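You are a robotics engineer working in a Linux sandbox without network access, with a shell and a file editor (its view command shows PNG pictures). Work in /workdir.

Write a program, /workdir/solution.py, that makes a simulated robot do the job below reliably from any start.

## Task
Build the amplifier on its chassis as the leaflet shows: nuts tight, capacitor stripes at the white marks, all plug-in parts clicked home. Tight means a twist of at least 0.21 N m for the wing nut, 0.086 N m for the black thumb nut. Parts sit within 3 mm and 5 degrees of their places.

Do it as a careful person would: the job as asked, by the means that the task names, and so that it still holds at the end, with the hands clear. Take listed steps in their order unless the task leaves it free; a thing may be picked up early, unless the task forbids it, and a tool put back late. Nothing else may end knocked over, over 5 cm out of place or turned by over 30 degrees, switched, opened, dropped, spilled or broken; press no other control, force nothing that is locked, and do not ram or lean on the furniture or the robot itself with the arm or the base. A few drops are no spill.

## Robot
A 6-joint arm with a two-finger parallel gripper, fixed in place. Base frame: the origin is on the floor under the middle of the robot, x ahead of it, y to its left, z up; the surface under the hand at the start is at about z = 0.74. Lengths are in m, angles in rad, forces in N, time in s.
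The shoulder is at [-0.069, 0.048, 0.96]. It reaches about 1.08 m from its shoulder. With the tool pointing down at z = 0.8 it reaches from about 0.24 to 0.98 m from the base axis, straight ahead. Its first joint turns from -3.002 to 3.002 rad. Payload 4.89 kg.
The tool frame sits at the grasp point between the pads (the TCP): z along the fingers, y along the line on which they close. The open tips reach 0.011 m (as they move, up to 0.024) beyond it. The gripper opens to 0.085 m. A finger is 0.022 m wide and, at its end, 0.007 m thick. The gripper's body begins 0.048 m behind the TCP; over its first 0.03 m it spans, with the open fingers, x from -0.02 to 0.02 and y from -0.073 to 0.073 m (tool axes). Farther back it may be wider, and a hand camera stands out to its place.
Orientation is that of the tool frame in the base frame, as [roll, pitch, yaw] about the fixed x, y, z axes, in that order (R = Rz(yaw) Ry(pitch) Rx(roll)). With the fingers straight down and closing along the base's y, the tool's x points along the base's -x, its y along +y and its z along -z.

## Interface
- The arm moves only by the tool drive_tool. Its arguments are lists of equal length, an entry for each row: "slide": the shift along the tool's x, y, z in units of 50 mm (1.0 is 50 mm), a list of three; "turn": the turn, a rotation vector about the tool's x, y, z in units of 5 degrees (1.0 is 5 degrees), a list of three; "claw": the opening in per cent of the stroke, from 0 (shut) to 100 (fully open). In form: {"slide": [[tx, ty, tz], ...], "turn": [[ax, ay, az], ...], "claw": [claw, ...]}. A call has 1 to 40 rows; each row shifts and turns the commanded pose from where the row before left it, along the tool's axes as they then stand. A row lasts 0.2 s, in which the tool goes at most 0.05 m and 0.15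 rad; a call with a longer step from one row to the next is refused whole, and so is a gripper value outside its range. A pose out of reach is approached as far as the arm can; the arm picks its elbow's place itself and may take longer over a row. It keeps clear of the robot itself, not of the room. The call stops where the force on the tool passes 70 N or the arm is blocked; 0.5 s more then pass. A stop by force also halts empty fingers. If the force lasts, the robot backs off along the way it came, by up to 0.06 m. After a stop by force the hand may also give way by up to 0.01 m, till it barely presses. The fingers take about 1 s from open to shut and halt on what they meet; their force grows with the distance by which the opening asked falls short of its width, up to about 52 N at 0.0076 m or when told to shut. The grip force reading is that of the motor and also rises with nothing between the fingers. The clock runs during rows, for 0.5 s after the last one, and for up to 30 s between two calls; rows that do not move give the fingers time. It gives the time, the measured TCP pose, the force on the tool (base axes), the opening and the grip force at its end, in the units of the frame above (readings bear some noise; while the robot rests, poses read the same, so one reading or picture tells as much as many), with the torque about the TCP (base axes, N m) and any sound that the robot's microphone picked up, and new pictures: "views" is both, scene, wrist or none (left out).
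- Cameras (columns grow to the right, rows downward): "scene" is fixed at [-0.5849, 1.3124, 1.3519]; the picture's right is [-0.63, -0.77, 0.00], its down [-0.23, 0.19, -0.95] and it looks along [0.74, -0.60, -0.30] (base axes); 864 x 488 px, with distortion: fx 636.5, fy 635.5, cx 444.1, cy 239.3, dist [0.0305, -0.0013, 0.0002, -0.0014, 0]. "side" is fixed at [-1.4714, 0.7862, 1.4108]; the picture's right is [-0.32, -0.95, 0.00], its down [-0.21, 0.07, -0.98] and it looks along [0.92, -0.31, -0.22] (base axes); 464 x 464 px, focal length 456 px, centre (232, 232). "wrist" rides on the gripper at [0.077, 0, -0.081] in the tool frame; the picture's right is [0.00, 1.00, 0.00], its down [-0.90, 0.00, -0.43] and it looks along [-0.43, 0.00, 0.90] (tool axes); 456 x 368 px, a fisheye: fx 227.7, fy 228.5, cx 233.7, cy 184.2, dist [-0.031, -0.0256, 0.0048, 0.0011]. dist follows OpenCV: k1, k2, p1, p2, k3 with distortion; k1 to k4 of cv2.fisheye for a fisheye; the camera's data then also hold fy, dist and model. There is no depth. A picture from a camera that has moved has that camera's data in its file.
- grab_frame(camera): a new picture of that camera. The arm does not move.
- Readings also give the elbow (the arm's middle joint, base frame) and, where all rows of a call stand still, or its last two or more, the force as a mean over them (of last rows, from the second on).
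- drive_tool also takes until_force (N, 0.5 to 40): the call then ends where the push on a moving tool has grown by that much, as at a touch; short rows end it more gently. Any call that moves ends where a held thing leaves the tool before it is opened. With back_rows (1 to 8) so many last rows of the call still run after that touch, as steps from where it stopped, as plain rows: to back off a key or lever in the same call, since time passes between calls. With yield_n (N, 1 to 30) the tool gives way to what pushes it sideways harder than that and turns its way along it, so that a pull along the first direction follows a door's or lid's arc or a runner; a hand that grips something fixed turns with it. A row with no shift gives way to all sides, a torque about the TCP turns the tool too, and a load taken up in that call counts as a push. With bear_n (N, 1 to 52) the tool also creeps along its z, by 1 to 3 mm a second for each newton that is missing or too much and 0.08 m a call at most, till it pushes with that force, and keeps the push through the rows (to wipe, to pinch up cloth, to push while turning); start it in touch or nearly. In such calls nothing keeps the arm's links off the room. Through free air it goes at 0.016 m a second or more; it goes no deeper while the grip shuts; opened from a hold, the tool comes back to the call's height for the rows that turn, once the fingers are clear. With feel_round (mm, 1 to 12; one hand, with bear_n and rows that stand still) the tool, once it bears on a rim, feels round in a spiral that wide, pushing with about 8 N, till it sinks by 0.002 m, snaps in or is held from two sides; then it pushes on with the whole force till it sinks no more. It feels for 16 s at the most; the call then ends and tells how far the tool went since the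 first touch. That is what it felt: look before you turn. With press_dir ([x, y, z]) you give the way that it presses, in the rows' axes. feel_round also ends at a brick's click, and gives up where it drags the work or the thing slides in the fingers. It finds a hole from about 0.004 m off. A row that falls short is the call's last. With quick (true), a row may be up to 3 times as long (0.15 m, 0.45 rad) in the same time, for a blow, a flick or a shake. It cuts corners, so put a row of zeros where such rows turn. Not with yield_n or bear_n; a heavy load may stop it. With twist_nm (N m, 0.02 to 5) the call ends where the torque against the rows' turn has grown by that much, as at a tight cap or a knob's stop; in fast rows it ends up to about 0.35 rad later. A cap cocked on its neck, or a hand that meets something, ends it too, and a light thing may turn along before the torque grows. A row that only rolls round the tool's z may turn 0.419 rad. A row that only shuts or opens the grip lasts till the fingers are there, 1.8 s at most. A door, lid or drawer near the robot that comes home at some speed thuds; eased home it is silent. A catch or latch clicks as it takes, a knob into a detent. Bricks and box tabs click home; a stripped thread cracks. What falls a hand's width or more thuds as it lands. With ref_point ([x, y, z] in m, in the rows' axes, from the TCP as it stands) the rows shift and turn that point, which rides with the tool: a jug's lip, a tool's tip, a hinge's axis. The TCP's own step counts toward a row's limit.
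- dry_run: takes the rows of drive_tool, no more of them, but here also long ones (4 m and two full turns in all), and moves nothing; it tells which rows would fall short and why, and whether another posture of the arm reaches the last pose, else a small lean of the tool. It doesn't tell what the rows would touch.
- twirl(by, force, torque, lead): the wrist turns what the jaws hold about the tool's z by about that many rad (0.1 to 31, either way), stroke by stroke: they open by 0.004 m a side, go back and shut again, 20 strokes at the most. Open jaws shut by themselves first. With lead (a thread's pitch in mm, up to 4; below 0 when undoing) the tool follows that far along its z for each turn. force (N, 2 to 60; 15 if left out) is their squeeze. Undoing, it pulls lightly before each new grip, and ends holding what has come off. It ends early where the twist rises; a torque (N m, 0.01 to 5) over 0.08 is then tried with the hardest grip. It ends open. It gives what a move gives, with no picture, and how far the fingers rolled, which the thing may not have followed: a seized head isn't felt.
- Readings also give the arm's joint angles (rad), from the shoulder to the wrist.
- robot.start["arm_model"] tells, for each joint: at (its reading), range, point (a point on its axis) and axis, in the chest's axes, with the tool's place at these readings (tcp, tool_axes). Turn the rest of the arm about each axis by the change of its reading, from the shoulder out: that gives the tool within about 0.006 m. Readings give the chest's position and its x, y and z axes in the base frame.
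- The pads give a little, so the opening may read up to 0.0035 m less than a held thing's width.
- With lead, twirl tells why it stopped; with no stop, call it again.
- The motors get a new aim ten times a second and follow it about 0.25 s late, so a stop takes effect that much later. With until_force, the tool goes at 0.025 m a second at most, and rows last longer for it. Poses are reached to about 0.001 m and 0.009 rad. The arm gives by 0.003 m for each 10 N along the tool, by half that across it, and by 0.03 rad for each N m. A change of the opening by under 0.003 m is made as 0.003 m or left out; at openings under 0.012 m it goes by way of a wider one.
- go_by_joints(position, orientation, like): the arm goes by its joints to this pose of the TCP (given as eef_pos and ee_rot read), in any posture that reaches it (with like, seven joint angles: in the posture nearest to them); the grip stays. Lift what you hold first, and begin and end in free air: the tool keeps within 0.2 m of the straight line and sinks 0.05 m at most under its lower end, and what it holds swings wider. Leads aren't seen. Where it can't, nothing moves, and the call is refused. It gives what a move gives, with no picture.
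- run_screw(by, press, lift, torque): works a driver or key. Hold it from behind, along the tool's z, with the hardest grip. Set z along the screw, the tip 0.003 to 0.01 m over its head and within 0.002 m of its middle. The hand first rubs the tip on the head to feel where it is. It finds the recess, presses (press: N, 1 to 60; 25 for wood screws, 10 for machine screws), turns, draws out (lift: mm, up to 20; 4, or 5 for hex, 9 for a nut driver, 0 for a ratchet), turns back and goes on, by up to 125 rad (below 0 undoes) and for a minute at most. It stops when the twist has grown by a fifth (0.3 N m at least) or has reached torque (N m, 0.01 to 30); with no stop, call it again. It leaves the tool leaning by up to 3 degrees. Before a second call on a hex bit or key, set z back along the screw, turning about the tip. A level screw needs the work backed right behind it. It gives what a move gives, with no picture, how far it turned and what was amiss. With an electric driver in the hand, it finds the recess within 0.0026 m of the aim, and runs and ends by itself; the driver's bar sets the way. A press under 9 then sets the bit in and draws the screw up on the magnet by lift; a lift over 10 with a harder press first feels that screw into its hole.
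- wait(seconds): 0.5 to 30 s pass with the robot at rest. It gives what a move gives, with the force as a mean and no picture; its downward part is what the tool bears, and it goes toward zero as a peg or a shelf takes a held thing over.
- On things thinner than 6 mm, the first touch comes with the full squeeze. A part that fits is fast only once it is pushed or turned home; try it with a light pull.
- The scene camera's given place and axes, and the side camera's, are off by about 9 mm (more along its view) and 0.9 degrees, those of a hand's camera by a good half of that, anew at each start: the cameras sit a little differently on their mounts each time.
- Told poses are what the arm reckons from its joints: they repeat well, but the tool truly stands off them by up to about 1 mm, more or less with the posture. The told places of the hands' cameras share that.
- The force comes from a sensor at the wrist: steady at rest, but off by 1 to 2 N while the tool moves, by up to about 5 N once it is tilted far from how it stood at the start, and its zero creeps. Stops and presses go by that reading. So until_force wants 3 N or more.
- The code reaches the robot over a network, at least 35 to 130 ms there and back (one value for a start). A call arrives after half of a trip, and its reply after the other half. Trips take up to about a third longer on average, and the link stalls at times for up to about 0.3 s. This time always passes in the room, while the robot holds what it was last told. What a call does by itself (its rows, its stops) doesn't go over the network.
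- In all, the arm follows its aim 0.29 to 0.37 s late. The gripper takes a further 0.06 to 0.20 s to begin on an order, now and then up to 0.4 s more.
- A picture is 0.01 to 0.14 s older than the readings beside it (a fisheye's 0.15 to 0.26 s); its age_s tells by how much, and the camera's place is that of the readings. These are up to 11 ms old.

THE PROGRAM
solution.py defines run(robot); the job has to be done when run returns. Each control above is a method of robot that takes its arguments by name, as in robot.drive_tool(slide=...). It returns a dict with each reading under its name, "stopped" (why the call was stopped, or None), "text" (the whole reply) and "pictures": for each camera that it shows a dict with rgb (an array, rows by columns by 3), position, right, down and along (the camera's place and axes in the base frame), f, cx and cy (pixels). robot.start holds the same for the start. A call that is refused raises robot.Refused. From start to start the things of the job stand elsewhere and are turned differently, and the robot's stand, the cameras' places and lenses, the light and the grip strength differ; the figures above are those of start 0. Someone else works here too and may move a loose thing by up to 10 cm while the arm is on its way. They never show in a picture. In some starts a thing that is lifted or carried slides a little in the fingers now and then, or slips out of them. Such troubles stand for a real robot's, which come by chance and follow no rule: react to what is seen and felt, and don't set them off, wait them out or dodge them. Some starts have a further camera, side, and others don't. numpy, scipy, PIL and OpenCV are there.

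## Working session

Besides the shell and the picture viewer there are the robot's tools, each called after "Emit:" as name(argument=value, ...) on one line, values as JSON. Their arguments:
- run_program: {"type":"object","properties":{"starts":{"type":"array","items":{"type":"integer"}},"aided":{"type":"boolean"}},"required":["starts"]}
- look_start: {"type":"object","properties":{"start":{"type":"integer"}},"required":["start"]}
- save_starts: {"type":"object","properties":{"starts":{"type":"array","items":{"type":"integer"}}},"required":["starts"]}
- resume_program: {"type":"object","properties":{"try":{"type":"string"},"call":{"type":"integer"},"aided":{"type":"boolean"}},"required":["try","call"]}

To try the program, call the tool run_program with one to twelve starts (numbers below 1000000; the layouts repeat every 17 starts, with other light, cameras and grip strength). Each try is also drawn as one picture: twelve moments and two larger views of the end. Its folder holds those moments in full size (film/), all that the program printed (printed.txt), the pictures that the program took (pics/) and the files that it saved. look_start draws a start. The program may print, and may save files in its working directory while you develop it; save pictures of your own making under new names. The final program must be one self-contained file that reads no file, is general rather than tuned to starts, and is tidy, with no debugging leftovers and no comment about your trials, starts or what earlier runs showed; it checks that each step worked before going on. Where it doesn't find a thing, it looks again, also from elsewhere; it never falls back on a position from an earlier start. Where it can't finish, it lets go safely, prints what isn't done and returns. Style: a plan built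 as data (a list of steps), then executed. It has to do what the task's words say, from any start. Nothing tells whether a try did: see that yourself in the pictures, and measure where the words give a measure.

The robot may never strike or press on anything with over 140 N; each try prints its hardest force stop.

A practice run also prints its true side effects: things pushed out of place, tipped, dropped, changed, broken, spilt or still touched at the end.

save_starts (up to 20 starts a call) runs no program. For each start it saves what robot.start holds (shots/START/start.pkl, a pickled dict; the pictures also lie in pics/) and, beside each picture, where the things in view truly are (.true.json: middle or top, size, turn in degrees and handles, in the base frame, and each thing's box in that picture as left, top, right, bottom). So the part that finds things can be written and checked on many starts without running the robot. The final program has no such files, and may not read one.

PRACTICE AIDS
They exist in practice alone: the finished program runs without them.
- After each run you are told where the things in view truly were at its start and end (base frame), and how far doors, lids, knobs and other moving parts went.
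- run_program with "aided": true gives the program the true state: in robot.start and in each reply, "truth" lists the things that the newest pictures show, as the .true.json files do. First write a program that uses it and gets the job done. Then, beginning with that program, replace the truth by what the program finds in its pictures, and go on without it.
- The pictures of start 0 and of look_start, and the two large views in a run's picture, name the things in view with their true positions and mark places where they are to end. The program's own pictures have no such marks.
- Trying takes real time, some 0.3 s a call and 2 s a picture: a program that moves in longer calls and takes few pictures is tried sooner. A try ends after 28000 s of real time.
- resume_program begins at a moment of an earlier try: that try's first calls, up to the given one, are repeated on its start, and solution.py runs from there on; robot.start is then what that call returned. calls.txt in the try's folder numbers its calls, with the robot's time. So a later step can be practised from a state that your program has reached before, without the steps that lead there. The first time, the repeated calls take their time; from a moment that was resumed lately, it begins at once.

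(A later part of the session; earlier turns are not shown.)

Emit:
run_program(starts=[94,95,96,97,98,99,100,101,102,103,104,105], aided=true)

```text
start 94: the program ran to its end; ended at 2906 s after 1538 calls; force stops 0; side effects: none; picture: runs/050_start94/film.png
truly, at the start (base frame, m): rubber pad middle [0.267, 0.622, 0.762], turned -41.0 degrees; ring transformer middle [0.368, 0.606, 0.755], turned -39.0 degrees; clamp disc middle [0.323, 0.688, 0.762], turned -41.0 degrees; green main board middle [0.858, 0.402, 0.753], turned 60.0 degrees; wing nut middle [0.424, 0.708, 0.746], turned 61.0 degrees; black thumb nut middle [0.167, 0.438, 0.748], turned -31.0 degrees; black thumb nut middle [0.235, 0.739, 0.748], turned -93.0 degrees; yellow fuse cover middle [0.475, 0.105, 0.749], turned 75.0 degrees; blue relay middle [0.127, 0.511, 0.746], turned -4.0 degrees; striped capacitor middle [0.768, 0.085, 0.752], turned 55.0 degrees; striped capacitor middle [0.754, 0.267, 0.752], turned -124.0 degrees; red amplifier card middle [0.963, 0.263, 0.747], turned -57.0 degrees; red amplifier card middle [0.528, 0.206, 0.747], turned 63.0 degrees; blue control board middle [0.437, 0.26, 0.755], turned -161.0 degrees; grey ribbed knob middle [0.725, 0.127, 0.748], turned -52.0 degrees; grey ribbed knob middle [0.819, -0.004, 0.748], turned 176.0 degrees
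truly, at the end (base frame, m): rubber pad middle [0.439, 0.535, 0.75], turned -103.0 degrees; ring transformer middle [0.439, 0.535, 0.767], turned -39.0 degrees; clamp disc middle [0.439, 0.535, 0.784], turned -58.0 degrees; green main board middle [0.556, 0.418, 0.773], turned -45.0 degrees; wing nut middle [0.439, 0.535, 0.794], turned -87.0 degrees; black thumb nut middle [0.531, 0.529, 0.772], turned 5.0 degrees; black thumb nut middle [0.581, 0.307, 0.772], turned 160.0 degrees; yellow fuse cover middle [0.488, 0.443, 0.772], turned 45.0 degrees; blue relay middle [0.529, 0.484, 0.776], turned -45.0 degrees; striped capacitor middle [0.517, 0.4, 0.782], turned -44.0 degrees; striped capacitor middle [0.573, 0.456, 0.782], turned -44.0 degrees; red amplifier card middle [0.601, 0.415, 0.784], turned -45.0 degrees; red amplifier card middle [0.628, 0.388, 0.784], turned -45.0 degrees; blue control board middle [0.564, 0.361, 0.778], turned -45.0 degrees; grey ribbed knob middle [0.55, 0.375, 0.792], turned -53.0 degrees; grey ribbed knob middle [0.568, 0.357, 0.792], turned 176.0 degrees
1133 the arm stopped: TEST DROP: the held thing left the tool.
1256 the amplifier card has slid in the fingers.
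1536 left: 0  real 3448

start 95: the program ran to its end; ended at 2802 s after 1489 calls; force stops 0; side effects: none; picture: runs/050_start95/film.png
truly, at the start (base frame, m): rubber pad middle [0.111, 0.675, 0.762], turned -41.0 degrees; ring transformer middle [0.252, 0.64, 0.755], turned -37.0 degrees; clamp disc middle [0.168, 0.739, 0.762], turned -41.0 degrees; green main board middle [0.836, 0.477, 0.753], turned -37.0 degrees; wing nut middle [0.449, 0.685, 0.746], turned -109.0 degrees; black thumb nut middle [0.229, 0.507, 0.748], turned -153.0 degrees; black thumb nut middle [-0.009, 0.621, 0.748], turned 144.0 degrees; yellow fuse cover middle [0.804, 0.228, 0.749], turned -153.0 degrees; blue relay middle [0.131, 0.87, 0.746], turned -165.0 degrees; striped capacitor middle [0.713, 0.182, 0.752], turned 77.0 degrees; striped capacitor middle [0.651, 0.435, 0.752], turned 32.0 degrees; red amplifier card middle [0.503, 0.201, 0.747], turned -33.0 degrees; red amplifier card middle [0.463, 0.253, 0.747], turned 83.0 degrees; blue control board middle [0.616, 0.362, 0.755], turned 92.0 degrees; orange ribbed knob middle [0.52, 0.127, 0.748], turned 114.0 degrees; disc rest middle [0.139, 0.707, 0.75], turned -41.0 degrees
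truly, at the end (base frame, m): rubber pad middle [0.332, 0.57, 0.75], turned -26.0 degrees; ring transformer middle [0.332, 0.571, 0.767], turned -53.0 degrees; clamp disc middle [0.332, 0.57, 0.784], turned -71.0 degrees; green main board middle [0.45, 0.454, 0.773], turned -45.0 degrees; wing nut middle [0.333, 0.57, 0.794], turned 98.0 degrees; black thumb nut middle [0.424, 0.565, 0.772], turned 145.0 degrees; black thumb nut middle [0.474, 0.343, 0.772], turned -41.0 degrees; yellow fuse cover middle [0.382, 0.479, 0.772], turned 135.0 degrees; blue relay middle [0.422, 0.52, 0.776], turned 135.0 degrees; striped capacitor middle [0.467, 0.492, 0.782], turned -45.0 degrees; striped capacitor middle [0.411, 0.436, 0.783], turned -44.0 degrees; red amplifier card middle [0.522, 0.425, 0.784], turned -45.0 degrees; red amplifier card middle [0.495, 0.451, 0.784], turned -45.0 degrees; blue control board middle [0.458, 0.397, 0.778], turned -45.0 degrees; grey ribbed knob middle [0.462, 0.394, 0.792], turned -47.0 degrees; grey ribbed knob middle [0.444, 0.411, 0.792], turned -112.0 degrees
107 the arm stopped: TEST DROP: the held thing left the tool.
1487 left: 0  real 3222

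start 96: the program ran to its end; ended at 2855 s after 1474 calls; force stops 0; side effects: none; picture: runs/050_start96/film.png
truly, at the start (base frame, m): rubber pad middle [0.23, 0.688, 0.762], turned -33.0 degrees; ring transformer middle [0.35, 0.393, 0.755], turned -19.0 degrees; clamp disc middle [0.277, 0.76, 0.762], turned -33.0 degrees; green main board middle [0.885, 0.45, 0.753], turned 165.0 degrees; wing nut middle [0.299, 0.626, 0.748], turned -40.0 degrees; black thumb nut middle [0.106, 0.68, 0.748], turned 133.0 degrees; black thumb nut middle [0.199, 0.796, 0.748], turned -76.0 degrees; yellow fuse cover middle [0.768, 0.024, 0.749], turned -132.0 degrees; blue relay middle [0.228, 0.584, 0.746], turned 36.0 degrees; striped capacitor middle [0.673, 0.021, 0.752], turned -141.0 degrees; striped capacitor middle [0.752, 0.264, 0.752], turned 137.0 degrees; red amplifier card middle [0.865, 0.136, 0.747], turned -42.0 degrees; red amplifier card middle [0.806, 0.259, 0.747], turned 0.0 degrees; blue control board middle [0.437, 0.18, 0.755], turned 98.0 degrees; grey ribbed knob middle [0.911, 0.245, 0.748], turned -138.0 degrees; grey ribbed knob middle [0.629, 0.046, 0.748], turned 157.0 degrees
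truly, at the end (base frame, m): rubber pad middle [0.403, 0.57, 0.75], turned -3.0 degrees; ring transformer middle [0.403, 0.571, 0.767], turned -19.0 degrees; clamp disc middle [0.403, 0.571, 0.784], turned -48.0 degrees; green main board middle [0.52, 0.454, 0.773], turned -45.0 degrees; wing nut middle [0.403, 0.57, 0.794], turned -105.0 degrees; black thumb nut middle [0.545, 0.343, 0.772], turned -106.0 degrees; black thumb nut middle [0.495, 0.565, 0.772], turned 63.0 degrees; yellow fuse cover middle [0.452, 0.479, 0.772], turned -135.0 degrees; blue relay middle [0.493, 0.52, 0.776], turned -45.0 degrees; striped capacitor middle [0.481, 0.436, 0.782], turned -45.0 degrees; striped capacitor middle [0.538, 0.493, 0.782], turned -45.0 degrees; red amplifier card middle [0.565, 0.451, 0.785], turned -45.0 degrees; red amplifier card middle [0.592, 0.424, 0.785], turned -44.0 degrees; blue control board middle [0.529, 0.397, 0.778], turned -45.0 degrees; grey ribbed knob middle [0.532, 0.394, 0.792], turned -153.0 degrees; grey ribbed knob middle [0.515, 0.411, 0.792], turned 171.0 degrees
1036 the capacitor has slid in the fingers.
1472 left: 0  real 3318

start 97: the program ran to its end; ended at 2955 s after 1582 calls; force stops 1, the hardest at 70 N; side effects: none; picture: runs/050_start97/film.png
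truly, at the start (base frame, m): rubber pad middle [0.112, 0.638, 0.762], turned -59.0 degrees; ring transformer middle [0.263, 0.284, 0.755], turned 4.0 degrees; clamp disc middle [0.185, 0.683, 0.762], turned -59.0 degrees; green main board middle [0.795, 0.31, 0.753], turned -138.0 degrees; wing nut middle [0.406, 0.635, 0.746], turned 20.0 degrees; black thumb nut middle [0.211, 0.613, 0.748], turned 51.0 degrees; black thumb nut middle [0.268, 0.642, 0.748], turned -63.0 degrees; yellow fuse cover middle [0.733, 0.069, 0.749], turned -32.0 degrees; blue relay middle [0.262, 0.744, 0.746], turned -146.0 degrees; striped capacitor middle [0.518, 0.077, 0.752], turned -62.0 degrees; striped capacitor middle [0.596, 0.1, 0.752], turned 71.0 degrees; red amplifier card middle [0.249, 0.4, 0.747], turned 43.0 degrees; red amplifier card middle [0.681, 0.222, 0.747], turned 6.0 degrees; blue control board middle [0.657, 0.347, 0.755], turned -137.0 degrees; grey ribbed knob middle [0.758, 0.127, 0.748], turned 78.0 degrees; grey ribbed knob middle [0.719, 0.146, 0.748], turned 66.0 degrees
truly, at the end (base frame, m): rubber pad middle [0.333, 0.498, 0.75], turned -45.0 degrees; ring transformer middle [0.333, 0.499, 0.767], turned 19.0 degrees; clamp disc middle [0.333, 0.499, 0.784], turned -74.0 degrees; green main board middle [0.451, 0.383, 0.773], turned -45.0 degrees; wing nut middle [0.333, 0.499, 0.794], turned -103.0 degrees; black thumb nut middle [0.425, 0.494, 0.772], turned -9.0 degrees; black thumb nut middle [0.475, 0.272, 0.772], turned 79.0 degrees; yellow fuse cover middle [0.383, 0.408, 0.772], turned -45.0 degrees; blue relay middle [0.423, 0.449, 0.776], turned -45.0 degrees; striped capacitor middle [0.468, 0.421, 0.783], turned -45.0 degrees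; striped capacitor middle [0.412, 0.365, 0.782], turned -45.0 degrees; red amplifier card middle [0.496, 0.38, 0.784], turned -44.0 degrees; red amplifier card middle [0.523, 0.353, 0.784], turned -45.0 degrees; blue control board middle [0.459, 0.326, 0.778], turned -45.0 degrees; grey ribbed knob middle [0.445, 0.34, 0.792], turned 77.0 degrees; grey ribbed knob middle [0.463, 0.323, 0.792], turned 52.0 degrees
234 the wing nut stopped 7.2 mm over its seat.
863 the fuse does not click home.
880 the arm stopped: TEST DROP: the held thing left the tool.
975 the fuse does not click home.
991 the fuse does not come up in the fingers.
992 FAILED back fuse
1265 the arm stopped: stopped in row 7: the held thing left the tool; the commanded p
1580 left: 0  real 3538

start 98: the program ran to its end; ended at 2747 s after 1475 calls; force stops 0; side effects: none; picture: runs/050_start98/film.png
truly, at the start (base frame, m): rubber pad middle [0.204, 0.677, 0.762], turned -48.0 degrees; ring transformer middle [0.37, 0.784, 0.755], turned -68.0 degrees; clamp disc middle [0.268, 0.735, 0.762], turned -48.0 degrees; green main board middle [0.925, 0.377, 0.753], turned -133.0 degrees; wing nut middle [0.31, 0.68, 0.746], turned 130.0 degrees; black thumb nut middle [0.136, 0.485, 0.748], turned -146.0 degrees; black thumb nut middle [0.122, 0.63, 0.75], turned -35.0 degrees; white ceramic fuse middle [0.721, 0.211, 0.753], turned -47.0 degrees; white ceramic fuse middle [0.745, 0.232, 0.753], turned -47.0 degrees; yellow fuse cover middle [0.727, 0.334, 0.749], turned -148.0 degrees; blue relay middle [0.184, 0.595, 0.746], turned 36.0 degrees; striped capacitor middle [0.614, 0.167, 0.752], turned -55.0 degrees; striped capacitor middle [0.552, 0.234, 0.752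], turned 17.0 degrees; red amplifier card middle [0.817, 0.125, 0.747], turned -159.0 degrees; red amplifier card middle [0.73, 0.06, 0.747], turned -50.0 degrees; blue control board middle [0.43, 0.186, 0.755], turned -47.0 degrees
truly, at the end (base frame, m): rubber pad middle [0.368, 0.605, 0.75], turned -18.0 degrees; ring transformer middle [0.369, 0.605, 0.767], turned -83.0 degrees; clamp disc middle [0.369, 0.605, 0.784], turned -61.0 degrees; green main board middle [0.485, 0.488, 0.773], turned -45.0 degrees; wing nut middle [0.368, 0.605, 0.794], turned -88.0 degrees; black thumb nut middle [0.46, 0.6, 0.772], turned 170.0 degrees; black thumb nut middle [0.51, 0.378, 0.772], turned 168.0 degrees; yellow fuse cover middle [0.417, 0.514, 0.772], turned 135.0 degrees; blue relay middle [0.458, 0.555, 0.776], turned -45.0 degrees; striped capacitor middle [0.446, 0.47, 0.782], turned -45.0 degrees; striped capacitor middle [0.503, 0.527, 0.782], turned -45.0 degrees; red amplifier card middle [0.557, 0.459, 0.784], turned -46.0 degrees; red amplifier card middle [0.53, 0.486, 0.785], turned -45.0 degrees; blue control board middle [0.494, 0.432, 0.778], turned -45.0 degrees; grey ribbed knob middle [0.48, 0.446, 0.792], turned -113.0 degrees; grey ribbed knob middle [0.497, 0.428, 0.792], turned -17.0 degrees
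889 the arm stopped: TEST DROP: the held thing left the tool.
1201 the arm stopped: TEST DROP: the held thing left the tool.
1473 left: 0  real 3330

start 99: the program ran to its end; ended at 1298 s after 624 calls; force stops 0; side effects: none; picture: runs/050_start99/film.png
truly, at the start (base frame, m): rubber pad middle [0.12, 0.582, 0.762], turned -44.0 degrees; ring transformer middle [0.29, 0.796, 0.755], turned -180.0 degrees; clamp disc middle [0.18, 0.645, 0.762], turned -44.0 degrees; green main board middle [0.818, 0.35, 0.753], turned -158.0 degrees; wing nut middle [0.163, 0.494, 0.746], turned 69.0 degrees; black thumb nut middle [0.068, 0.616, 0.748], turned -27.0 degrees; black thumb nut middle [0.197, 0.768, 0.75], turned -11.0 degrees; yellow fuse cover middle [0.717, 0.189, 0.749], turned 146.0 degrees; blue relay middle [0.237, 0.682, 0.746], turned -168.0 degrees; striped capacitor middle [0.61, 0.002, 0.752], turned 173.0 degrees; striped capacitor middle [0.56, 0.066, 0.752], turned 68.0 degrees; red amplifier card middle [0.289, 0.326, 0.747], turned -86.0 degrees; red amplifier card middle [0.543, 0.485, 0.747], turned -39.0 degrees; blue control board middle [0.329, 0.211, 0.755], turned 129.0 degrees; grey ribbed knob middle [0.555, -0.104, 0.748], turned 76.0 degrees; grey ribbed knob middle [0.446, 0.196, 0.748], turned 103.0 degrees
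truly, at the end (base frame, m): rubber pad middle [0.333, 0.5, 0.75], turned -22.0 degrees; ring transformer middle [0.349, 0.662, 0.755], turned -154.0 degrees; clamp disc middle [0.18, 0.645, 0.762], turned -43.0 degrees; green main board middle [0.82, 0.344, 0.753], turned -159.0 degrees; wing nut middle [0.163, 0.494, 0.746], turned 69.0 degrees; black thumb nut middle [0.068, 0.616, 0.748], turned -27.0 degrees; black thumb nut middle [0.197, 0.768, 0.75], turned -11.0 degrees; white ceramic fuse middle [0.727, 0.067, 0.753], turned -16.0 degrees; yellow fuse cover middle [0.717, 0.189, 0.749], turned 146.0 degrees; blue relay middle [0.237, 0.682, 0.746], turned -168.0 degrees; striped capacitor middle [0.61, 0.002, 0.752], turned 173.0 degrees; striped capacitor middle [0.56, 0.066, 0.752], turned 68.0 degrees; red amplifier card middle [0.289, 0.326, 0.747], turned -86.0 degrees; red amplifier card middle [0.543, 0.485, 0.747], turned -39.0 degrees; blue control board middle [0.329, 0.211, 0.755], turned 129.0 degrees; grey ribbed knob middle [0.555, -0.104, 0.748], turned 76.0 degrees
112 the ring transformer has slid in the fingers.
147 the arm stopped: stopped in row 4: the held thing left the tool; the commanded p
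206 the ring transformer has slid in the fingers.
243 the ring transformer has slid in the fingers.
258 FAILED ring transformer on the pad
364 no main board is to be seen with room to grip it.
406 the main board has slid in the fingers.
525 no main board is to be seen with room to grip it.
622 the main board does not lie as it did.
623 FAILED main board on the studs
624 left: 15 main board on the studs real 1103

start 100: the program ran to its end; ended at 2771 s after 1470 calls; force stops 0; side effects: none; picture: runs/050_start100/film.png
truly, at the start (base frame, m): rubber pad middle [0.185, 0.609, 0.762], turned -41.0 degrees; ring transformer middle [0.261, 0.787, 0.755], turned 78.0 degrees; clamp disc middle [0.242, 0.673, 0.762], turned -41.0 degrees; green main board middle [0.862, 0.278, 0.753], turned 36.0 degrees; wing nut middle [0.413, 0.607, 0.746], turned 8.0 degrees; black thumb nut middle [0.13, 0.555, 0.748], turned -15.0 degrees; black thumb nut middle [0.157, 0.713, 0.748], turned -172.0 degrees; yellow fuse cover middle [0.686, 0.186, 0.749], turned -51.0 degrees; blue relay middle [0.059, 0.477, 0.746], turned 30.0 degrees; striped capacitor middle [0.38, 0.13, 0.752], turned 136.0 degrees; striped capacitor middle [0.588, 0.054, 0.752], turned 65.0 degrees; red amplifier card middle [0.597, 0.44, 0.747], turned -85.0 degrees; red amplifier card middle [0.723, 0.386, 0.747], turned -145.0 degrees; blue control board middle [0.535, 0.482, 0.755], turned 144.0 degrees; grey ribbed knob middle [0.5, 0.12, 0.748], turned 61.0 degrees; grey ribbed knob middle [0.612, 0.317, 0.748], turned -100.0 degrees
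truly, at the end (base frame, m): rubber pad middle [0.333, 0.5, 0.75], turned -14.0 degrees; ring transformer middle [0.333, 0.5, 0.767], turned 62.0 degrees; clamp disc middle [0.332, 0.5, 0.784], turned -58.0 degrees; green main board middle [0.449, 0.383, 0.773], turned -45.0 degrees; wing nut middle [0.333, 0.5, 0.794], turned 88.0 degrees; black thumb nut middle [0.424, 0.494, 0.772], turned -19.0 degrees; black thumb nut middle [0.474, 0.272, 0.772], turned -24.0 degrees; yellow fuse cover middle [0.381, 0.409, 0.772], turned -135.0 degrees; blue relay middle [0.422, 0.45, 0.776], turned -45.0 degrees; striped capacitor middle [0.467, 0.422, 0.782], turned -46.0 degrees; striped capacitor middle [0.41, 0.366, 0.782], turned -45.0 degrees; red amplifier card middle [0.521, 0.354, 0.785], turned -45.0 degrees; red amplifier card middle [0.494, 0.381, 0.784], turned -45.0 degrees; blue control board middle [0.458, 0.327, 0.778], turned -45.0 degrees; grey ribbed knob middle [0.443, 0.341, 0.792], turned 62.0 degrees; grey ribbed knob middle [0.461, 0.323, 0.792], turned -127.0 degrees
845 the fuse does not click home.
1468 left: 0  real 3327

start 101: the program ran to its end; ended at 3579 s after 1732 calls; force stops 0; side effects: none; picture: runs/050_start101/film.png
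truly, at the start (base frame, m): rubber pad middle [0.464, 0.326, 0.762], turned -92.0 degrees; ring transformer middle [0.383, -0.145, 0.755], turned -95.0 degrees; clamp disc middle [0.55, 0.324, 0.762], turned -92.0 degrees; green main board middle [0.812, -0.285, 0.753], turned 175.0 degrees; wing nut middle [0.674, 0.129, 0.746], turned 108.0 degrees; black thumb nut middle [0.296, 0.348, 0.748], turned 165.0 degrees; black thumb nut middle [0.624, 0.276, 0.75], turned -118.0 degrees; white ceramic fuse middle [0.477, -0.469, 0.753], turned -83.0 degrees; white ceramic fuse middle [0.508, -0.465, 0.753], turned -83.0 degrees; yellow fuse cover middle [0.718, -0.478, 0.749], turned -133.0 degrees; blue relay middle [0.682, 0.204, 0.746], turned 138.0 degrees; striped capacitor middle [0.397, -0.306, 0.752], turned -23.0 degrees; striped capacitor middle [0.611, -0.283, 0.752], turned 16.0 degrees; red amplifier card middle [0.408, 0.017, 0.747], turned -111.0 degrees; red amplifier card middle [0.675, -0.158, 0.747], turned -6.0 degrees; blue control board middle [0.509, -0.377, 0.755], turned -26.0 degrees
truly, at the end (base frame, m): rubber pad middle [0.537, 0.117, 0.75], turned -164.0 degrees; ring transformer middle [0.537, 0.118, 0.767], turned -49.0 degrees; clamp disc middle [0.538, 0.118, 0.784], turned -107.0 degrees; green main board middle [0.538, -0.047, 0.773], turned -90.0 degrees; wing nut middle [0.537, 0.118, 0.794], turned -148.0 degrees; black thumb nut middle [0.599, 0.049, 0.772], turned 114.0 degrees; black thumb nut middle [0.477, -0.143, 0.772], turned 140.0 degrees; yellow fuse cover middle [0.508, 0.019, 0.772], turned -180.0 degrees; blue relay middle [0.566, 0.019, 0.776], turned -90.0 degrees; striped capacitor middle [0.498, -0.032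, 0.782], turned -90.0 degrees; striped capacitor middle [0.578, -0.032, 0.782], turned -90.0 degrees; red amplifier card middle [0.568, -0.118, 0.785], turned -90.0 degrees; red amplifier card middle [0.568, -0.08, 0.784], turned -90.0 degrees; blue control board middle [0.504, -0.093, 0.778], turned -90.0 degrees; grey ribbed knob middle [0.504, -0.073, 0.792], turned -157.0 degrees; grey ribbed knob middle [0.504, -0.098, 0.792], turned 111.0 degrees
940 the fuse does not click home.
955 the fuse does not come up in the fingers.
1050 the arm stopped: TEST DROP: the held thing left the tool.
1349 the arm stopped: TEST DROP: the held thing left the tool.
1443 the arm stopped: TEST DROP: the held thing left the tool.
1730 left: 0  real 4071

start 102: the program ran to its end; ended at 2727 s after 1475 calls; force stops 0; side effects: none; picture: runs/050_start102/film.png
truly, at the start (base frame, m): rubber pad middle [0.188, 0.711, 0.762], turned -45.0 degrees; ring transformer middle [0.245, 0.638, 0.755], turned -162.0 degrees; clamp disc middle [0.249, 0.772, 0.762], turned -45.0 degrees; green main board middle [0.842, 0.391, 0.753], turned -62.0 degrees; wing nut middle [0.322, 0.713, 0.746], turned 117.0 degrees; black thumb nut middle [0.174, 0.502, 0.748], turned 6.0 degrees; black thumb nut middle [0.165, 0.828, 0.748], turned 57.0 degrees; yellow fuse cover middle [0.662, 0.101, 0.749], turned 117.0 degrees; blue relay middle [0.267, 0.927, 0.746], turned -96.0 degrees; striped capacitor middle [0.643, 0.248, 0.752], turned 25.0 degrees; striped capacitor middle [0.765, 0.268, 0.752], turned -144.0 degrees; red amplifier card middle [0.336, 0.428, 0.747], turned 20.0 degrees; red amplifier card middle [0.557, 0.215, 0.747], turned -19.0 degrees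; blue control board middle [0.298, 0.273, 0.755], turned -132.0 degrees; grey ribbed knob middle [0.838, 0.158, 0.748], turned 65.0 degrees; grey ribbed knob middle [0.508, 0.158, 0.748], turned -86.0 degrees
truly, at the end (base frame, m): rubber pad middle [0.369, 0.605, 0.75], turned -30.0 degrees; ring transformer middle [0.369, 0.606, 0.767], turned -178.0 degrees; clamp disc middle [0.368, 0.606, 0.784], turned -60.0 degrees; green main board middle [0.485, 0.489, 0.773], turned -45.0 degrees; wing nut middle [0.368, 0.606, 0.794], turned -82.0 degrees; black thumb nut middle [0.46, 0.6, 0.772], turned -9.0 degrees; black thumb nut middle [0.51, 0.379, 0.772], turned -5.0 degrees; yellow fuse cover middle [0.417, 0.514, 0.772], turned 45.0 degrees; blue relay middle [0.458, 0.555, 0.776], turned -45.0 degrees; striped capacitor middle [0.447, 0.471, 0.782], turned -46.0 degrees; striped capacitor middle [0.503, 0.528, 0.782], turned -45.0 degrees; red amplifier card middle [0.557, 0.46, 0.784], turned -45.0 degrees; red amplifier card middle [0.53, 0.486, 0.784], turned -45.0 degrees; blue control board middle [0.494, 0.432, 0.778], turned -45.0 degrees; grey ribbed knob middle [0.498, 0.429, 0.792], turned 38.0 degrees; grey ribbed knob middle [0.48, 0.446, 0.792], turned -86.0 degrees
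1176 the amplifier card does not lie as it did.
1473 left: 0  real 3335

start 103: the program ran to its end; ended at 3620 s after 1768 calls; force stops 0; side effects: none; picture: runs/050_start103/film.png
truly, at the start (base frame, m): rubber pad middle [0.301, 0.594, 0.762], turned -54.0 degrees; ring transformer middle [0.352, 0.395, 0.755], turned -1.0 degrees; clamp disc middle [0.371, 0.645, 0.762], turned -54.0 degrees; green main board middle [0.985, 0.293, 0.753], turned 98.0 degrees; wing nut middle [0.439, 0.622, 0.746], turned 25.0 degrees; black thumb nut middle [0.286, 0.523, 0.748], turned -171.0 degrees; black thumb nut middle [0.188, 0.499, 0.748], turned -159.0 degrees; yellow fuse cover middle [0.556, 0.229, 0.749], turned 11.0 degrees; blue relay middle [0.371, 0.539, 0.746], turned 98.0 degrees; striped capacitor middle [0.768, 0.152, 0.752], turned 40.0 degrees; striped capacitor middle [0.784, 0.216, 0.752], turned -96.0 degrees; red amplifier card middle [0.727, 0.266, 0.747], turned 141.0 degrees; red amplifier card middle [0.477, 0.274, 0.747], turned 97.0 degrees; blue control board middle [0.612, -0.007, 0.755], turned -30.0 degrees; grey ribbed knob middle [0.896, 0.117, 0.748], turned 97.0 degrees; grey ribbed knob middle [0.868, 0.087, 0.748], turned 3.0 degrees
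truly, at the end (base frame, m): rubber pad middle [0.475, 0.499, 0.75], turned -115.0 degrees; ring transformer middle [0.474, 0.5, 0.767], turned -1.0 degrees; clamp disc middle [0.474, 0.499, 0.784], turned -69.0 degrees; green main board middle [0.591, 0.383, 0.773], turned -45.0 degrees; wing nut middle [0.474, 0.5, 0.794], turned -87.0 degrees; black thumb nut middle [0.616, 0.272, 0.772], turned 57.0 degrees; black thumb nut middle [0.566, 0.494, 0.772], turned -96.0 degrees; yellow fuse cover middle [0.523, 0.408, 0.772], turned -45.0 degrees; blue relay middle [0.564, 0.449, 0.776], turned -45.0 degrees; striped capacitor middle [0.552, 0.365, 0.782], turned -45.0 degrees; striped capacitor middle [0.608, 0.422, 0.782], turned -45.0 degrees; red amplifier card middle [0.635, 0.38, 0.784], turned -45.0 degrees; red amplifier card middle [0.662, 0.353, 0.784], turned -45.0 degrees; blue control board middle [0.599, 0.326, 0.778], turned -45.0 degrees; grey ribbed knob middle [0.585, 0.34, 0.792], turned 98.0 degrees; grey ribbed knob middle [0.603, 0.323, 0.792], turned 5.0 degrees
195 the arm stopped: TEST DROP: the held thing left the tool.
247 the wing nut does not come up in the fingers.
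805 the arm stopped: TEST DROP: the held thing left the tool.
936 no thumb nut is to be seen with room to grip it.
1568 the arm stopped: stopped in row 4: the held thing left the tool; the commanded p
1766 left: 0  real 4137

start 104: the program ran to its end; ended at 2883 s after 1516 calls; force stops 0; side effects: none; picture: runs/050_start104/film.png
truly, at the start (base frame, m): rubber pad middle [0.339, 0.521, 0.762], turned -24.0 degrees; ring transformer middle [0.306, 0.374, 0.755], turned -64.0 degrees; clamp disc middle [0.374, 0.599, 0.762], turned -24.0 degrees; green main board middle [0.936, 0.368, 0.753], turned 166.0 degrees; wing nut middle [0.462, 0.641, 0.746], turned 99.0 degrees; black thumb nut middle [0.249, 0.459, 0.748], turned -46.0 degrees; black thumb nut middle [0.243, 0.522, 0.748], turned 9.0 degrees; yellow fuse cover middle [0.88, 0.181, 0.749], turned 69.0 degrees; blue relay middle [0.288, 0.671, 0.746], turned -2.0 degrees; striped capacitor middle [0.569, -0.028, 0.752], turned 135.0 degrees; striped capacitor middle [0.805, 0.243, 0.76], turned -116.0 degrees; red amplifier card middle [0.407, 0.275, 0.747], turned 64.0 degrees; red amplifier card middle [0.788, 0.089, 0.747], turned 126.0 degrees; blue control board middle [0.725, 0.23, 0.755], turned -69.0 degrees; grey ribbed knob middle [0.854, 0.113, 0.748], turned -167.0 degrees; grey ribbed knob middle [0.919, 0.055, 0.748], turned 167.0 degrees
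truly, at the end (base frame, m): rubber pad middle [0.439, 0.463, 0.75], turned -65.0 degrees; ring transformer middle [0.438, 0.464, 0.767], turned -64.0 degrees; clamp disc middle [0.439, 0.464, 0.784], turned -26.0 degrees; green main board middle [0.555, 0.348, 0.773], turned -45.0 degrees; wing nut middle [0.439, 0.464, 0.794], turned -96.0 degrees; black thumb nut middle [0.531, 0.458, 0.772], turned 3.0 degrees; black thumb nut middle [0.58, 0.236, 0.772], turned 37.0 degrees; yellow fuse cover middle [0.488, 0.373, 0.772], turned 45.0 degrees; blue relay middle [0.529, 0.414, 0.776], turned 135.0 degrees; striped capacitor middle [0.517, 0.33, 0.783], turned -45.0 degrees; striped capacitor middle [0.573, 0.387, 0.782], turned -45.0 degrees; red amplifier card middle [0.627, 0.318, 0.784], turned -45.0 degrees; red amplifier card middle [0.6, 0.345, 0.784], turned -45.0 degrees; blue control board middle [0.564, 0.291, 0.778], turned -45.0 degrees; grey ribbed knob middle [0.55, 0.305, 0.792], turned -159.0 degrees; grey ribbed knob middle [0.567, 0.288, 0.792], turned 144.0 degrees
660 the arm stopped: TEST DROP: the held thing left the tool.
1093 the arm stopped: TEST DROP: the held thing left the tool.
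1221 the arm stopped: TEST DROP: the held thing left the tool.
1438 the arm stopped: TEST DROP: the held thing left the tool.
1514 left: 0  real 3434

start 105: the program ran to its end; ended at 3196 s after 1652 calls; force stops 0; side effects: none; picture: runs/050_start105/film.png
truly, at the start (base frame, m): rubber pad middle [0.489, 0.307, 0.762], turned -111.0 degrees; ring transformer middle [0.647, 0.182, 0.755], turned -93.0 degrees; clamp disc middle [0.57, 0.276, 0.762], turned -111.0 degrees; green main board middle [0.736, -0.478, 0.753], turned 89.0 degrees; wing nut middle [0.484, 0.179, 0.746], turned 107.0 degrees; black thumb nut middle [0.315, 0.367, 0.748], turned -108.0 degrees; black thumb nut middle [0.392, 0.389, 0.748], turned 93.0 degrees; white ceramic fuse middle [0.346, -0.523, 0.753], turned -51.0 degrees; white ceramic fuse middle [0.371, -0.503, 0.753], turned -51.0 degrees; yellow fuse cover middle [0.616, -0.277, 0.749], turned 13.0 degrees; blue relay middle [0.356, 0.182, 0.746], turned 15.0 degrees; striped capacitor middle [0.424, -0.391, 0.752], turned 122.0 degrees; striped capacitor middle [0.717, -0.24, 0.752], turned 43.0 degrees; red amplifier card middle [0.4, -0.124, 0.747], turned -25.0 degrees; red amplifier card middle [0.384, -0.205, 0.747], turned -110.0 degrees; blue control board middle [0.565, -0.468, 0.755], turned -77.0 degrees
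truly, at the end (base frame, m): rubber pad middle [0.539, 0.069, 0.75], turned -178.0 degrees; ring transformer middle [0.539, 0.069, 0.767], turned -93.0 degrees; clamp disc middle [0.539, 0.068, 0.784], turned 153.0 degrees; green main board middle [0.539, -0.096, 0.773], turned -90.0 degrees; wing nut middle [0.538, 0.069, 0.794], turned 52.0 degrees; black thumb nut middle [0.6, 0.0, 0.772], turned 94.0 degrees; black thumb nut middle [0.478, -0.192, 0.772], turned -32.0 degrees; yellow fuse cover middle [0.509, -0.03, 0.772], turned 0.0 degrees; blue relay middle [0.567, -0.03, 0.776], turned -90.0 degrees; striped capacitor middle [0.579, -0.081, 0.782], turned -90.0 degrees; striped capacitor middle [0.499, -0.081, 0.782], turned -91.0 degrees; red amplifier card middle [0.663, -0.136, 0.747], turned -20.0 degrees; red amplifier card middle [0.569, -0.167, 0.784], turned -90.0 degrees; blue control board middle [0.505, -0.142, 0.778], turned -90.0 degrees; grey ribbed knob middle [0.505, -0.122, 0.792], turned 23.0 degrees; grey ribbed knob middle [0.505, -0.147, 0.792], turned 129.0 degrees
161 the arm stopped: stopped in row 7: the held thing left the tool; the commanded p
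848 the fuse does not click home.
864 the fuse does not come up in the fingers.
1257 the arm stopped: TEST DROP: the held thing left the tool.
1389 the main board is not where it was.
1425 the main board is not where it was.
1458 the arm stopped: stopped in row 12: the held thing left the tool; the commanded 
1459 FAILED left amplifier card
1650 left: 0  real 3798
```

```bash
cd /workdir; for s in 94 95 96 97 98 100 101 102 103 104 105; do echo "-- $s"; awk '/== (back|front) fuse/{p=1} /== relay/{p=0} p' runs/050_start$s/log.txt | grep -E "hold|lined|sink|heard|!!|stop" | awk '{ if ($2=="hold") printf "h%s%s%s %s%s%s ", $3,$4,$5,$6,$7,$8; else if ($2=="lined") printf "off%s%s ", $5,$6; else if ($2=="sink") {n=NF-4; s=""; for(i=(n-3>3?n-3:3);i<=n;i++) s=s" "$i; printf "|%s ", s} else if ($2=="heard:") printf "(%s) ", $4; else print $0}' | cut -c1-420; echo; done
```

```text
-- 94
h[1.0,-0.1,0.1] [0.0,-0.0,-0.0] off[-0.5,-0.1] | 5.6:1 5.3:3 () | -6.1:8 -6.6:10 -6.7:11 -9.0:9* h[0.2,0.1,0.0] [0.0,-0.0,-0.2] off[-0.0,-0.6] | 5.3:-0 4.3:0 3.9:2 () | -4.5:6 -4.7:7 -5.2:8 -7.1:8* 

-- 95
h[0.1,0.4,-0.1] [0.0,0.0,-0.0] off[0.1,0.1] | 5.3:0 4.9:1 4.6:2 () | -5.1:4 -5.9:6 -6.1:7 -7.7:6* h[0.8,0.3,-0.0] [-0.0,-0.0,0.1] off[0.0,0.1] | 5.6:-0 5.2:1 4.7:2 () | -5.2:4 -6.1:6 -6.3:7 -7.9:6* 

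-- 96
h[0.3,0.4,-0.1] [0.0,0.0,-0.0] off[0.1,0.3] | 5.3:-0 4.8:1 4.4:2 () | -5.2:4 -6.1:6 -6.4:7 -7.8:6* h[0.6,0.3,0.0] [0.0,-0.0,0.0] off[-0.1,-0.1] | 5.3:-0 5.1:2 () | -6.2:5 -6.4:6 -6.7:7 -8.1:5* 

-- 97
h[0.6,-0.3,-0.1] [-0.0,0.0,0.0] off[0.1,0.1] | 5.8:0 4.8:0 4.6:2 | -6.8:13 -6.9:15 -7.0:18 -7.1:20 863 !! Setback: the fuse does not click home.
880   stop: TEST DROP: the held thing left the tool [-1.0, -1.0, 0.1] 0.0389
880 !! Setback: the arm stopped: TEST DROP: the held thing left the tool.
| -3.8:0 -4.7:0 -5.1:2 -5.1:5 h[-0.8,-0.2,-0.1] [0.0,-0.0,-0.2] off[0.2,-0.3] | 5.9:-0 4.7:-0 4.0:1 3.7:2 | -6.0:13 -6.1:15 -6.1:18 -6.2:20 975 !! Setback: the fuse does not click home.
990   stop: stopped in row 5: the force on the tool passed its limit at  [-0.2, -0.9, 0.4] 0.0
991 !! Setback: the fuse does not come up in the fingers.
992 !! FAILED back fuse
h[1.3,-0.2,0.1] [0.0,-0.0,-0.0] off[-0.6,0.3] | 5.6:0 4.7:1 4.2:2 () | -5.8:7 -6.0:8 -6.6:9 -8.5:7* 

-- 98
h[0.2,-0.3,-0.2] [-0.0,0.0,0.0] off[0.0,-0.2] | 5.3:0 4.8:2 () | -5.5:6 -5.7:7 -6.1:8 -8.3:8* h[0.0,0.1,0.0] [0.0,-0.0,-0.0] off[-0.4,-0.1] | 5.9:-1 4.8:0 4.4:2 () | -5.2:7 -5.7:8 -6.0:9 -8.2:8* 

-- 100
h[0.5,0.1,-0.1] [-0.0,-0.0,0.1] off[0.6,-0.3] | 5.4:-0 5.0:1 4.5:1 4.0:3 | -6.3:15 -6.4:18 -6.4:20 -6.4:22 845 !! Setback: the fuse does not click home.
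| -4.1:-0 -4.9:-1 -5.8:1 -5.9:5 h[0.3,0.2,-0.1] [-0.0,0.0,0.0] off[-0.1,-0.4] | 5.1:-0 4.6:2 () | -5.7:6 -5.8:8 -6.2:9 -8.4:8* h[0.6,0.1,0.0] [-0.0,-0.0,0.1] off[0.3,-0.2] | 5.9:0 5.1:0 4.9:2 () | -5.7:7 -6.2:9 -6.4:10 -8.9:9* 

-- 101
h[0.4,0.1,-0.1] [0.0,0.0,-0.0] off[0.4,0.4] | 5.6:0 5.0:1 4.7:2 | -6.7:14 -6.8:16 -6.8:19 -6.9:22 940 !! Setback: the fuse does not click home.
953   stop: stopped in row 1: the held thing left the tool; the commande [0.3, -1.9, 1.1] 0.0
955 !! Setback: the fuse does not come up in the fingers.
| -2.7:0 -3.7:0 -4.0:2 -4.1:5 h[0.6,0.0,0.0] [-0.0,0.0,0.0] off[0.1,0.3] | 5.5:-0 4.6:1 4.3:2 () | -4.6:7 -5.4:9 -5.4:10 -7.6:8* 1050   stop: TEST DROP: the held thing left the tool [0.4, -2.0, -0.2] 0.0648
1050 !! Setback: the arm stopped: TEST DROP: the held thing left the tool.
| -2.9:0 -3.7:0 -4.8:0 -4.9:3 h[0.5,0.2,0.1] [-0.0,-0.0,0.1] off[-0.0,-0.2] | 5.4:-0 4.7:1 4.2:2 () | -4.3:4 -5.0:6 -5.3:8 -7.0:7* 

-- 102
h[0.5,-0.0,-0.0] [0.0,-0.0,-0.1] off[0.6,-0.0] | 6.4:0 5.2:0 4.8:3 () | -4.7:8 -5.7:10 -5.7:11 -7.7:10* h[0.8,-0.0,0.0] [0.0,-0.0,-0.1] off[-0.0,0.3] | 5.5:0 5.0:1 4.8:2 () | -5.3:7 -5.5:8 -5.8:9 -7.9:8* 

-- 103
h[0.0,-0.0,-0.1] [-0.0,-0.0,0.0] off[0.3,0.2] | 5.3:0 5.2:2 () | -5.4:6 -5.5:7 -5.9:9 -7.6:9* h[0.1,0.1,-0.2] [-0.0,0.0,0.0] off[-0.4,-0.0] | 5.7:-0 5.0:1 4.7:2 () | -4.9:9 -5.9:10 -6.0:12 -8.1:10* 

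-- 104
h[-0.1,-0.1,-0.1] [0.0,-0.0,-0.1] off[-0.1,0.1] | 6.1:-0 5.3:1 4.5:3 () | -5.5:6 -6.2:8 -6.5:9 -8.4:8* h[0.9,-0.1,0.2] [-0.0,-0.0,0.1] off[-0.2,0.1] | 5.7:-0 5.4:2 () | -5.9:8 -6.5:9 -6.6:10 -8.6:9* 

-- 105
h[-0.5,0.2,-0.2] [-0.0,-0.0,0.1] off[-0.3,-0.3] | 5.9:-0 4.9:1 4.5:2 | -6.4:13 -6.4:15 -6.5:18 -6.5:21 848 !! Setback: the fuse does not click home.
864 !! Setback: the fuse does not come up in the fingers.
| -3.7:-0 -4.8:-0 -5.9:-0 -6.2:2 h[-0.3,0.2,-0.2] [0.0,-0.0,-0.2] off[0.2,0.2] | 5.6:0 4.4:0 3.9:2 () | -3.7:5 -4.4:6 -4.6:8 -6.3:7* h[-0.1,0.2,-0.1] [0.0,0.0,-0.1] off[-0.4,0.2] | 5.5:-1 4.8:1 4.6:2 () | -4.4:8 -4.9:10 -5.1:12 -7.3:10* 
```

```bash
cd /workdir && for s in 97 100 101 105; do echo "-- $s"; awk '/== (back|front) fuse/{p=1} /== relay/{p=0} p' runs/050_start$s/log.txt | grep -E -A3 "does not click|PRESS" | grep -E "examine|take|sink" | cut -c1-200 | head -5; done; sed -n '/^975 /,/^992 /p' runs/050_start97/log.txt | cut -c1-200; ls runs/050_start{97,100,101,105}/o*exfuse* | sed 's/.*start//' | tr '\n' ' '
```

```text
-- 97
854   sink -2.0:0 -2.8:0 -3.8:0 -3.9:2 -4.5:4 -4.6:5 -5.2:7 -5.5:9 -5.6:10 -5.8:13 -6.8:13 -6.9:15 -7.0:18 -7.1:20 F [-4.8, -3.1, 20.6]
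870  examine fuse->fuse merit 1.03 at [-18.2, -19.0, 33.4] moved [0.5, -0.4, -3.4] z [1.0, 0.0, -0.1]  | true amic fuse d[1.3, -0.6, -0.4] tilt 21
870  take cost 1.90 lean 9/15 w6 tip [-1.6, -0.0, 23.8]
966   sink -0.9:0 -2.0:0 -3.1:0 -3.5:2 -3.7:5 -3.8:5 -4.3:7 -4.6:10 -4.7:11 -4.8:13 -6.0:13 -6.1:15 -6.1:18 -6.2:20 F [-4.5, -3.4, 20.2]
982  examine fuse->fuse merit 1.02 at [-18.4, -19.5, 33.4] moved [0.1, -0.4, -2.5] z [1.0, 0.0, 0.1]  | true amic fuse d[1.3, -0.7, -0.4] tilt 159
-- 100
836   sink -2.0:-0 -3.0:0 -3.8:-0 -3.9:2 -4.1:5 -5.0:7 -5.1:8 -5.4:10 -6.2:10 -6.2:12 -6.3:15 -6.4:18 -6.4:20 -6.4:22 F [-4.4, -2.2, 21.9]
852  examine fuse->fuse merit 1.03 at [-18.2, -18.6, 33.5] moved [0.6, 0.4, -2.7] z [1.0, 0.0, -0.1]  | true amic fuse d[-0.4, 0.0, -0.3] tilt 16
852  take cost 1.90 lean 9/15 w6 tip [-1.6, -0.0, 23.8]
916   sink -0.9:-0 -2.0:-0 -2.8:-0 -3.9:0 -4.4:2 -4.9:4 -5.1:5 -5.7:6 -5.8:8 -6.2:9 -8.4:8* F [-1.2, 1.0, 7.0]
966   sink -0.9:0 -1.8:0 -2.8:-0 -4.1:0 -4.8:2 -5.2:4 -5.3:5 -5.7:7 -6.2:9 -6.4:10 -8.9:9* F [-1.7, -0.1, 8.7]
-- 101
931   sink -1.8:0 -2.9:0 -3.7:0 -4.1:3 -4.8:4 -5.0:6 -5.6:7 -5.9:10 -6.7:12 -6.7:13 -6.7:14 -6.8:16 -6.8:19 -6.9:22 F [-4.9, -0.4, 21.3]
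947  examine fuse->fuse merit 0.86 at [-18.2, -19.3, 33.8] moved [0.2, -0.5, -3.1] z [1.0, -0.0, -0.1]  | true amic fuse d[-0.4, 0.4, -0.0] tilt 19
947  take cost 1.83 lean 6/0 w6 tip [-1.0, 0.0, 12.0]
1027   sink -0.7:-0 -1.6:-0 -2.7:-0 -3.4:1 -3.5:3 -4.0:4 -4.5:6 -4.6:7 -5.4:9 -5.4:10 -7.6:8* F [-1.0, -1.1, 8.3]
1128   sink -0.9:-0 -1.8:-0 -2.9:-0 -3.7:0 -3.7:2 -4.3:4 -5.0:6 -5.3:8 -7.0:7* F [-0.8, -1.3, 7.2]
-- 105
838   sink -0.9:-0 -2.1:-0 -3.2:-0 -4.1:2 -4.6:3 -4.7:5 -5.2:7 -5.2:8 -5.6:9 -6.3:11 -6.4:13 -6.4:15 -6.5:18 -6.5:21 F [-4.6, -2.2, 22.7]
856  examine fuse->fuse merit 1.01 at [-19.4, -19.2, 33.9] moved [0.4, 0.4, -2.8] z [1.0, -0.0, 0.1]  | true amic fuse d[0.2, -0.0, -0.7] tilt 13
856  take cost 1.84 lean 5/0 w6 tip [-1.0, 0.0, 18.0]
934   sink -0.9:-0 -2.0:-0 -2.6:1 -2.8:2 -3.5:3 -3.7:5 -4.4:6 -4.6:8 -6.3:7* F [-0.6, -0.1, 8.4]
983   sink -0.9:-0 -2.1:0 -2.6:0 -3.1:2 -3.6:5 -3.6:6 -4.4:8 -4.9:10 -5.1:12 -7.3:10* F [-0.8, -0.5, 11.4]
975 !! Setback: the fuse does not click home.
976 == back fuse clock 1743 real 2225
982  examine fuse->fuse merit 1.02 at [-18.4, -19.5, 33.4] moved [0.1, -0.4, -2.5] z [1.0, 0.0, 0.1]  | true amic fuse d[1.3, -0.7, -0.4] tilt 159
982  take cost 1.90 lean 10/15 w6 tip [-1.6, -0.0, 8.2]
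990   stop: stopped in row 5: the force on the tool passed its limit at  [-0.2, -0.9, 0.4] 0.0
991 !! Setback: the fuse does not come up in the fingers.
992 !! FAILED back fuse
100/o0795_exfuse.jpg 100/o0852_exfuse.jpg 100/o0881_exfuse.jpg 100/o0930_exfuse.jpg 100/o1043_exfusecover.jpg 101/o0686_exfuse.jpg 101/o0698_exfuse.jpg 101/o0891_exfuse.jpg 101/o0947_exfuse.jpg 101/o0963_exfuse.jpg 101/o0991_exfuse.jpg 101/o1040_exfuse.jpg 101/o1067_exfuse.jpg 101/o1094_exfuse.jpg 101/o1208_exfusecover.jpg 105/o0799_exfuse.jpg 105/o0856_exfuse.jpg 105/o0872_exfuse.jpg 105/o0900_exfuse.jpg 105/o0948_exfuse.jpg 105/o1078_exfusecover.jpg 97/o0814_exfuse.jpg 97/o0870_exfuse.jpg 97/o0897_exfuse.jpg 97/o0926_exfuse.jpg 97/o0982_exfuse.jpg 97/o1002_exfuse.jpg 97/o1008_exfuse.jpg 97/o1121_exfusecover.jpg 
```

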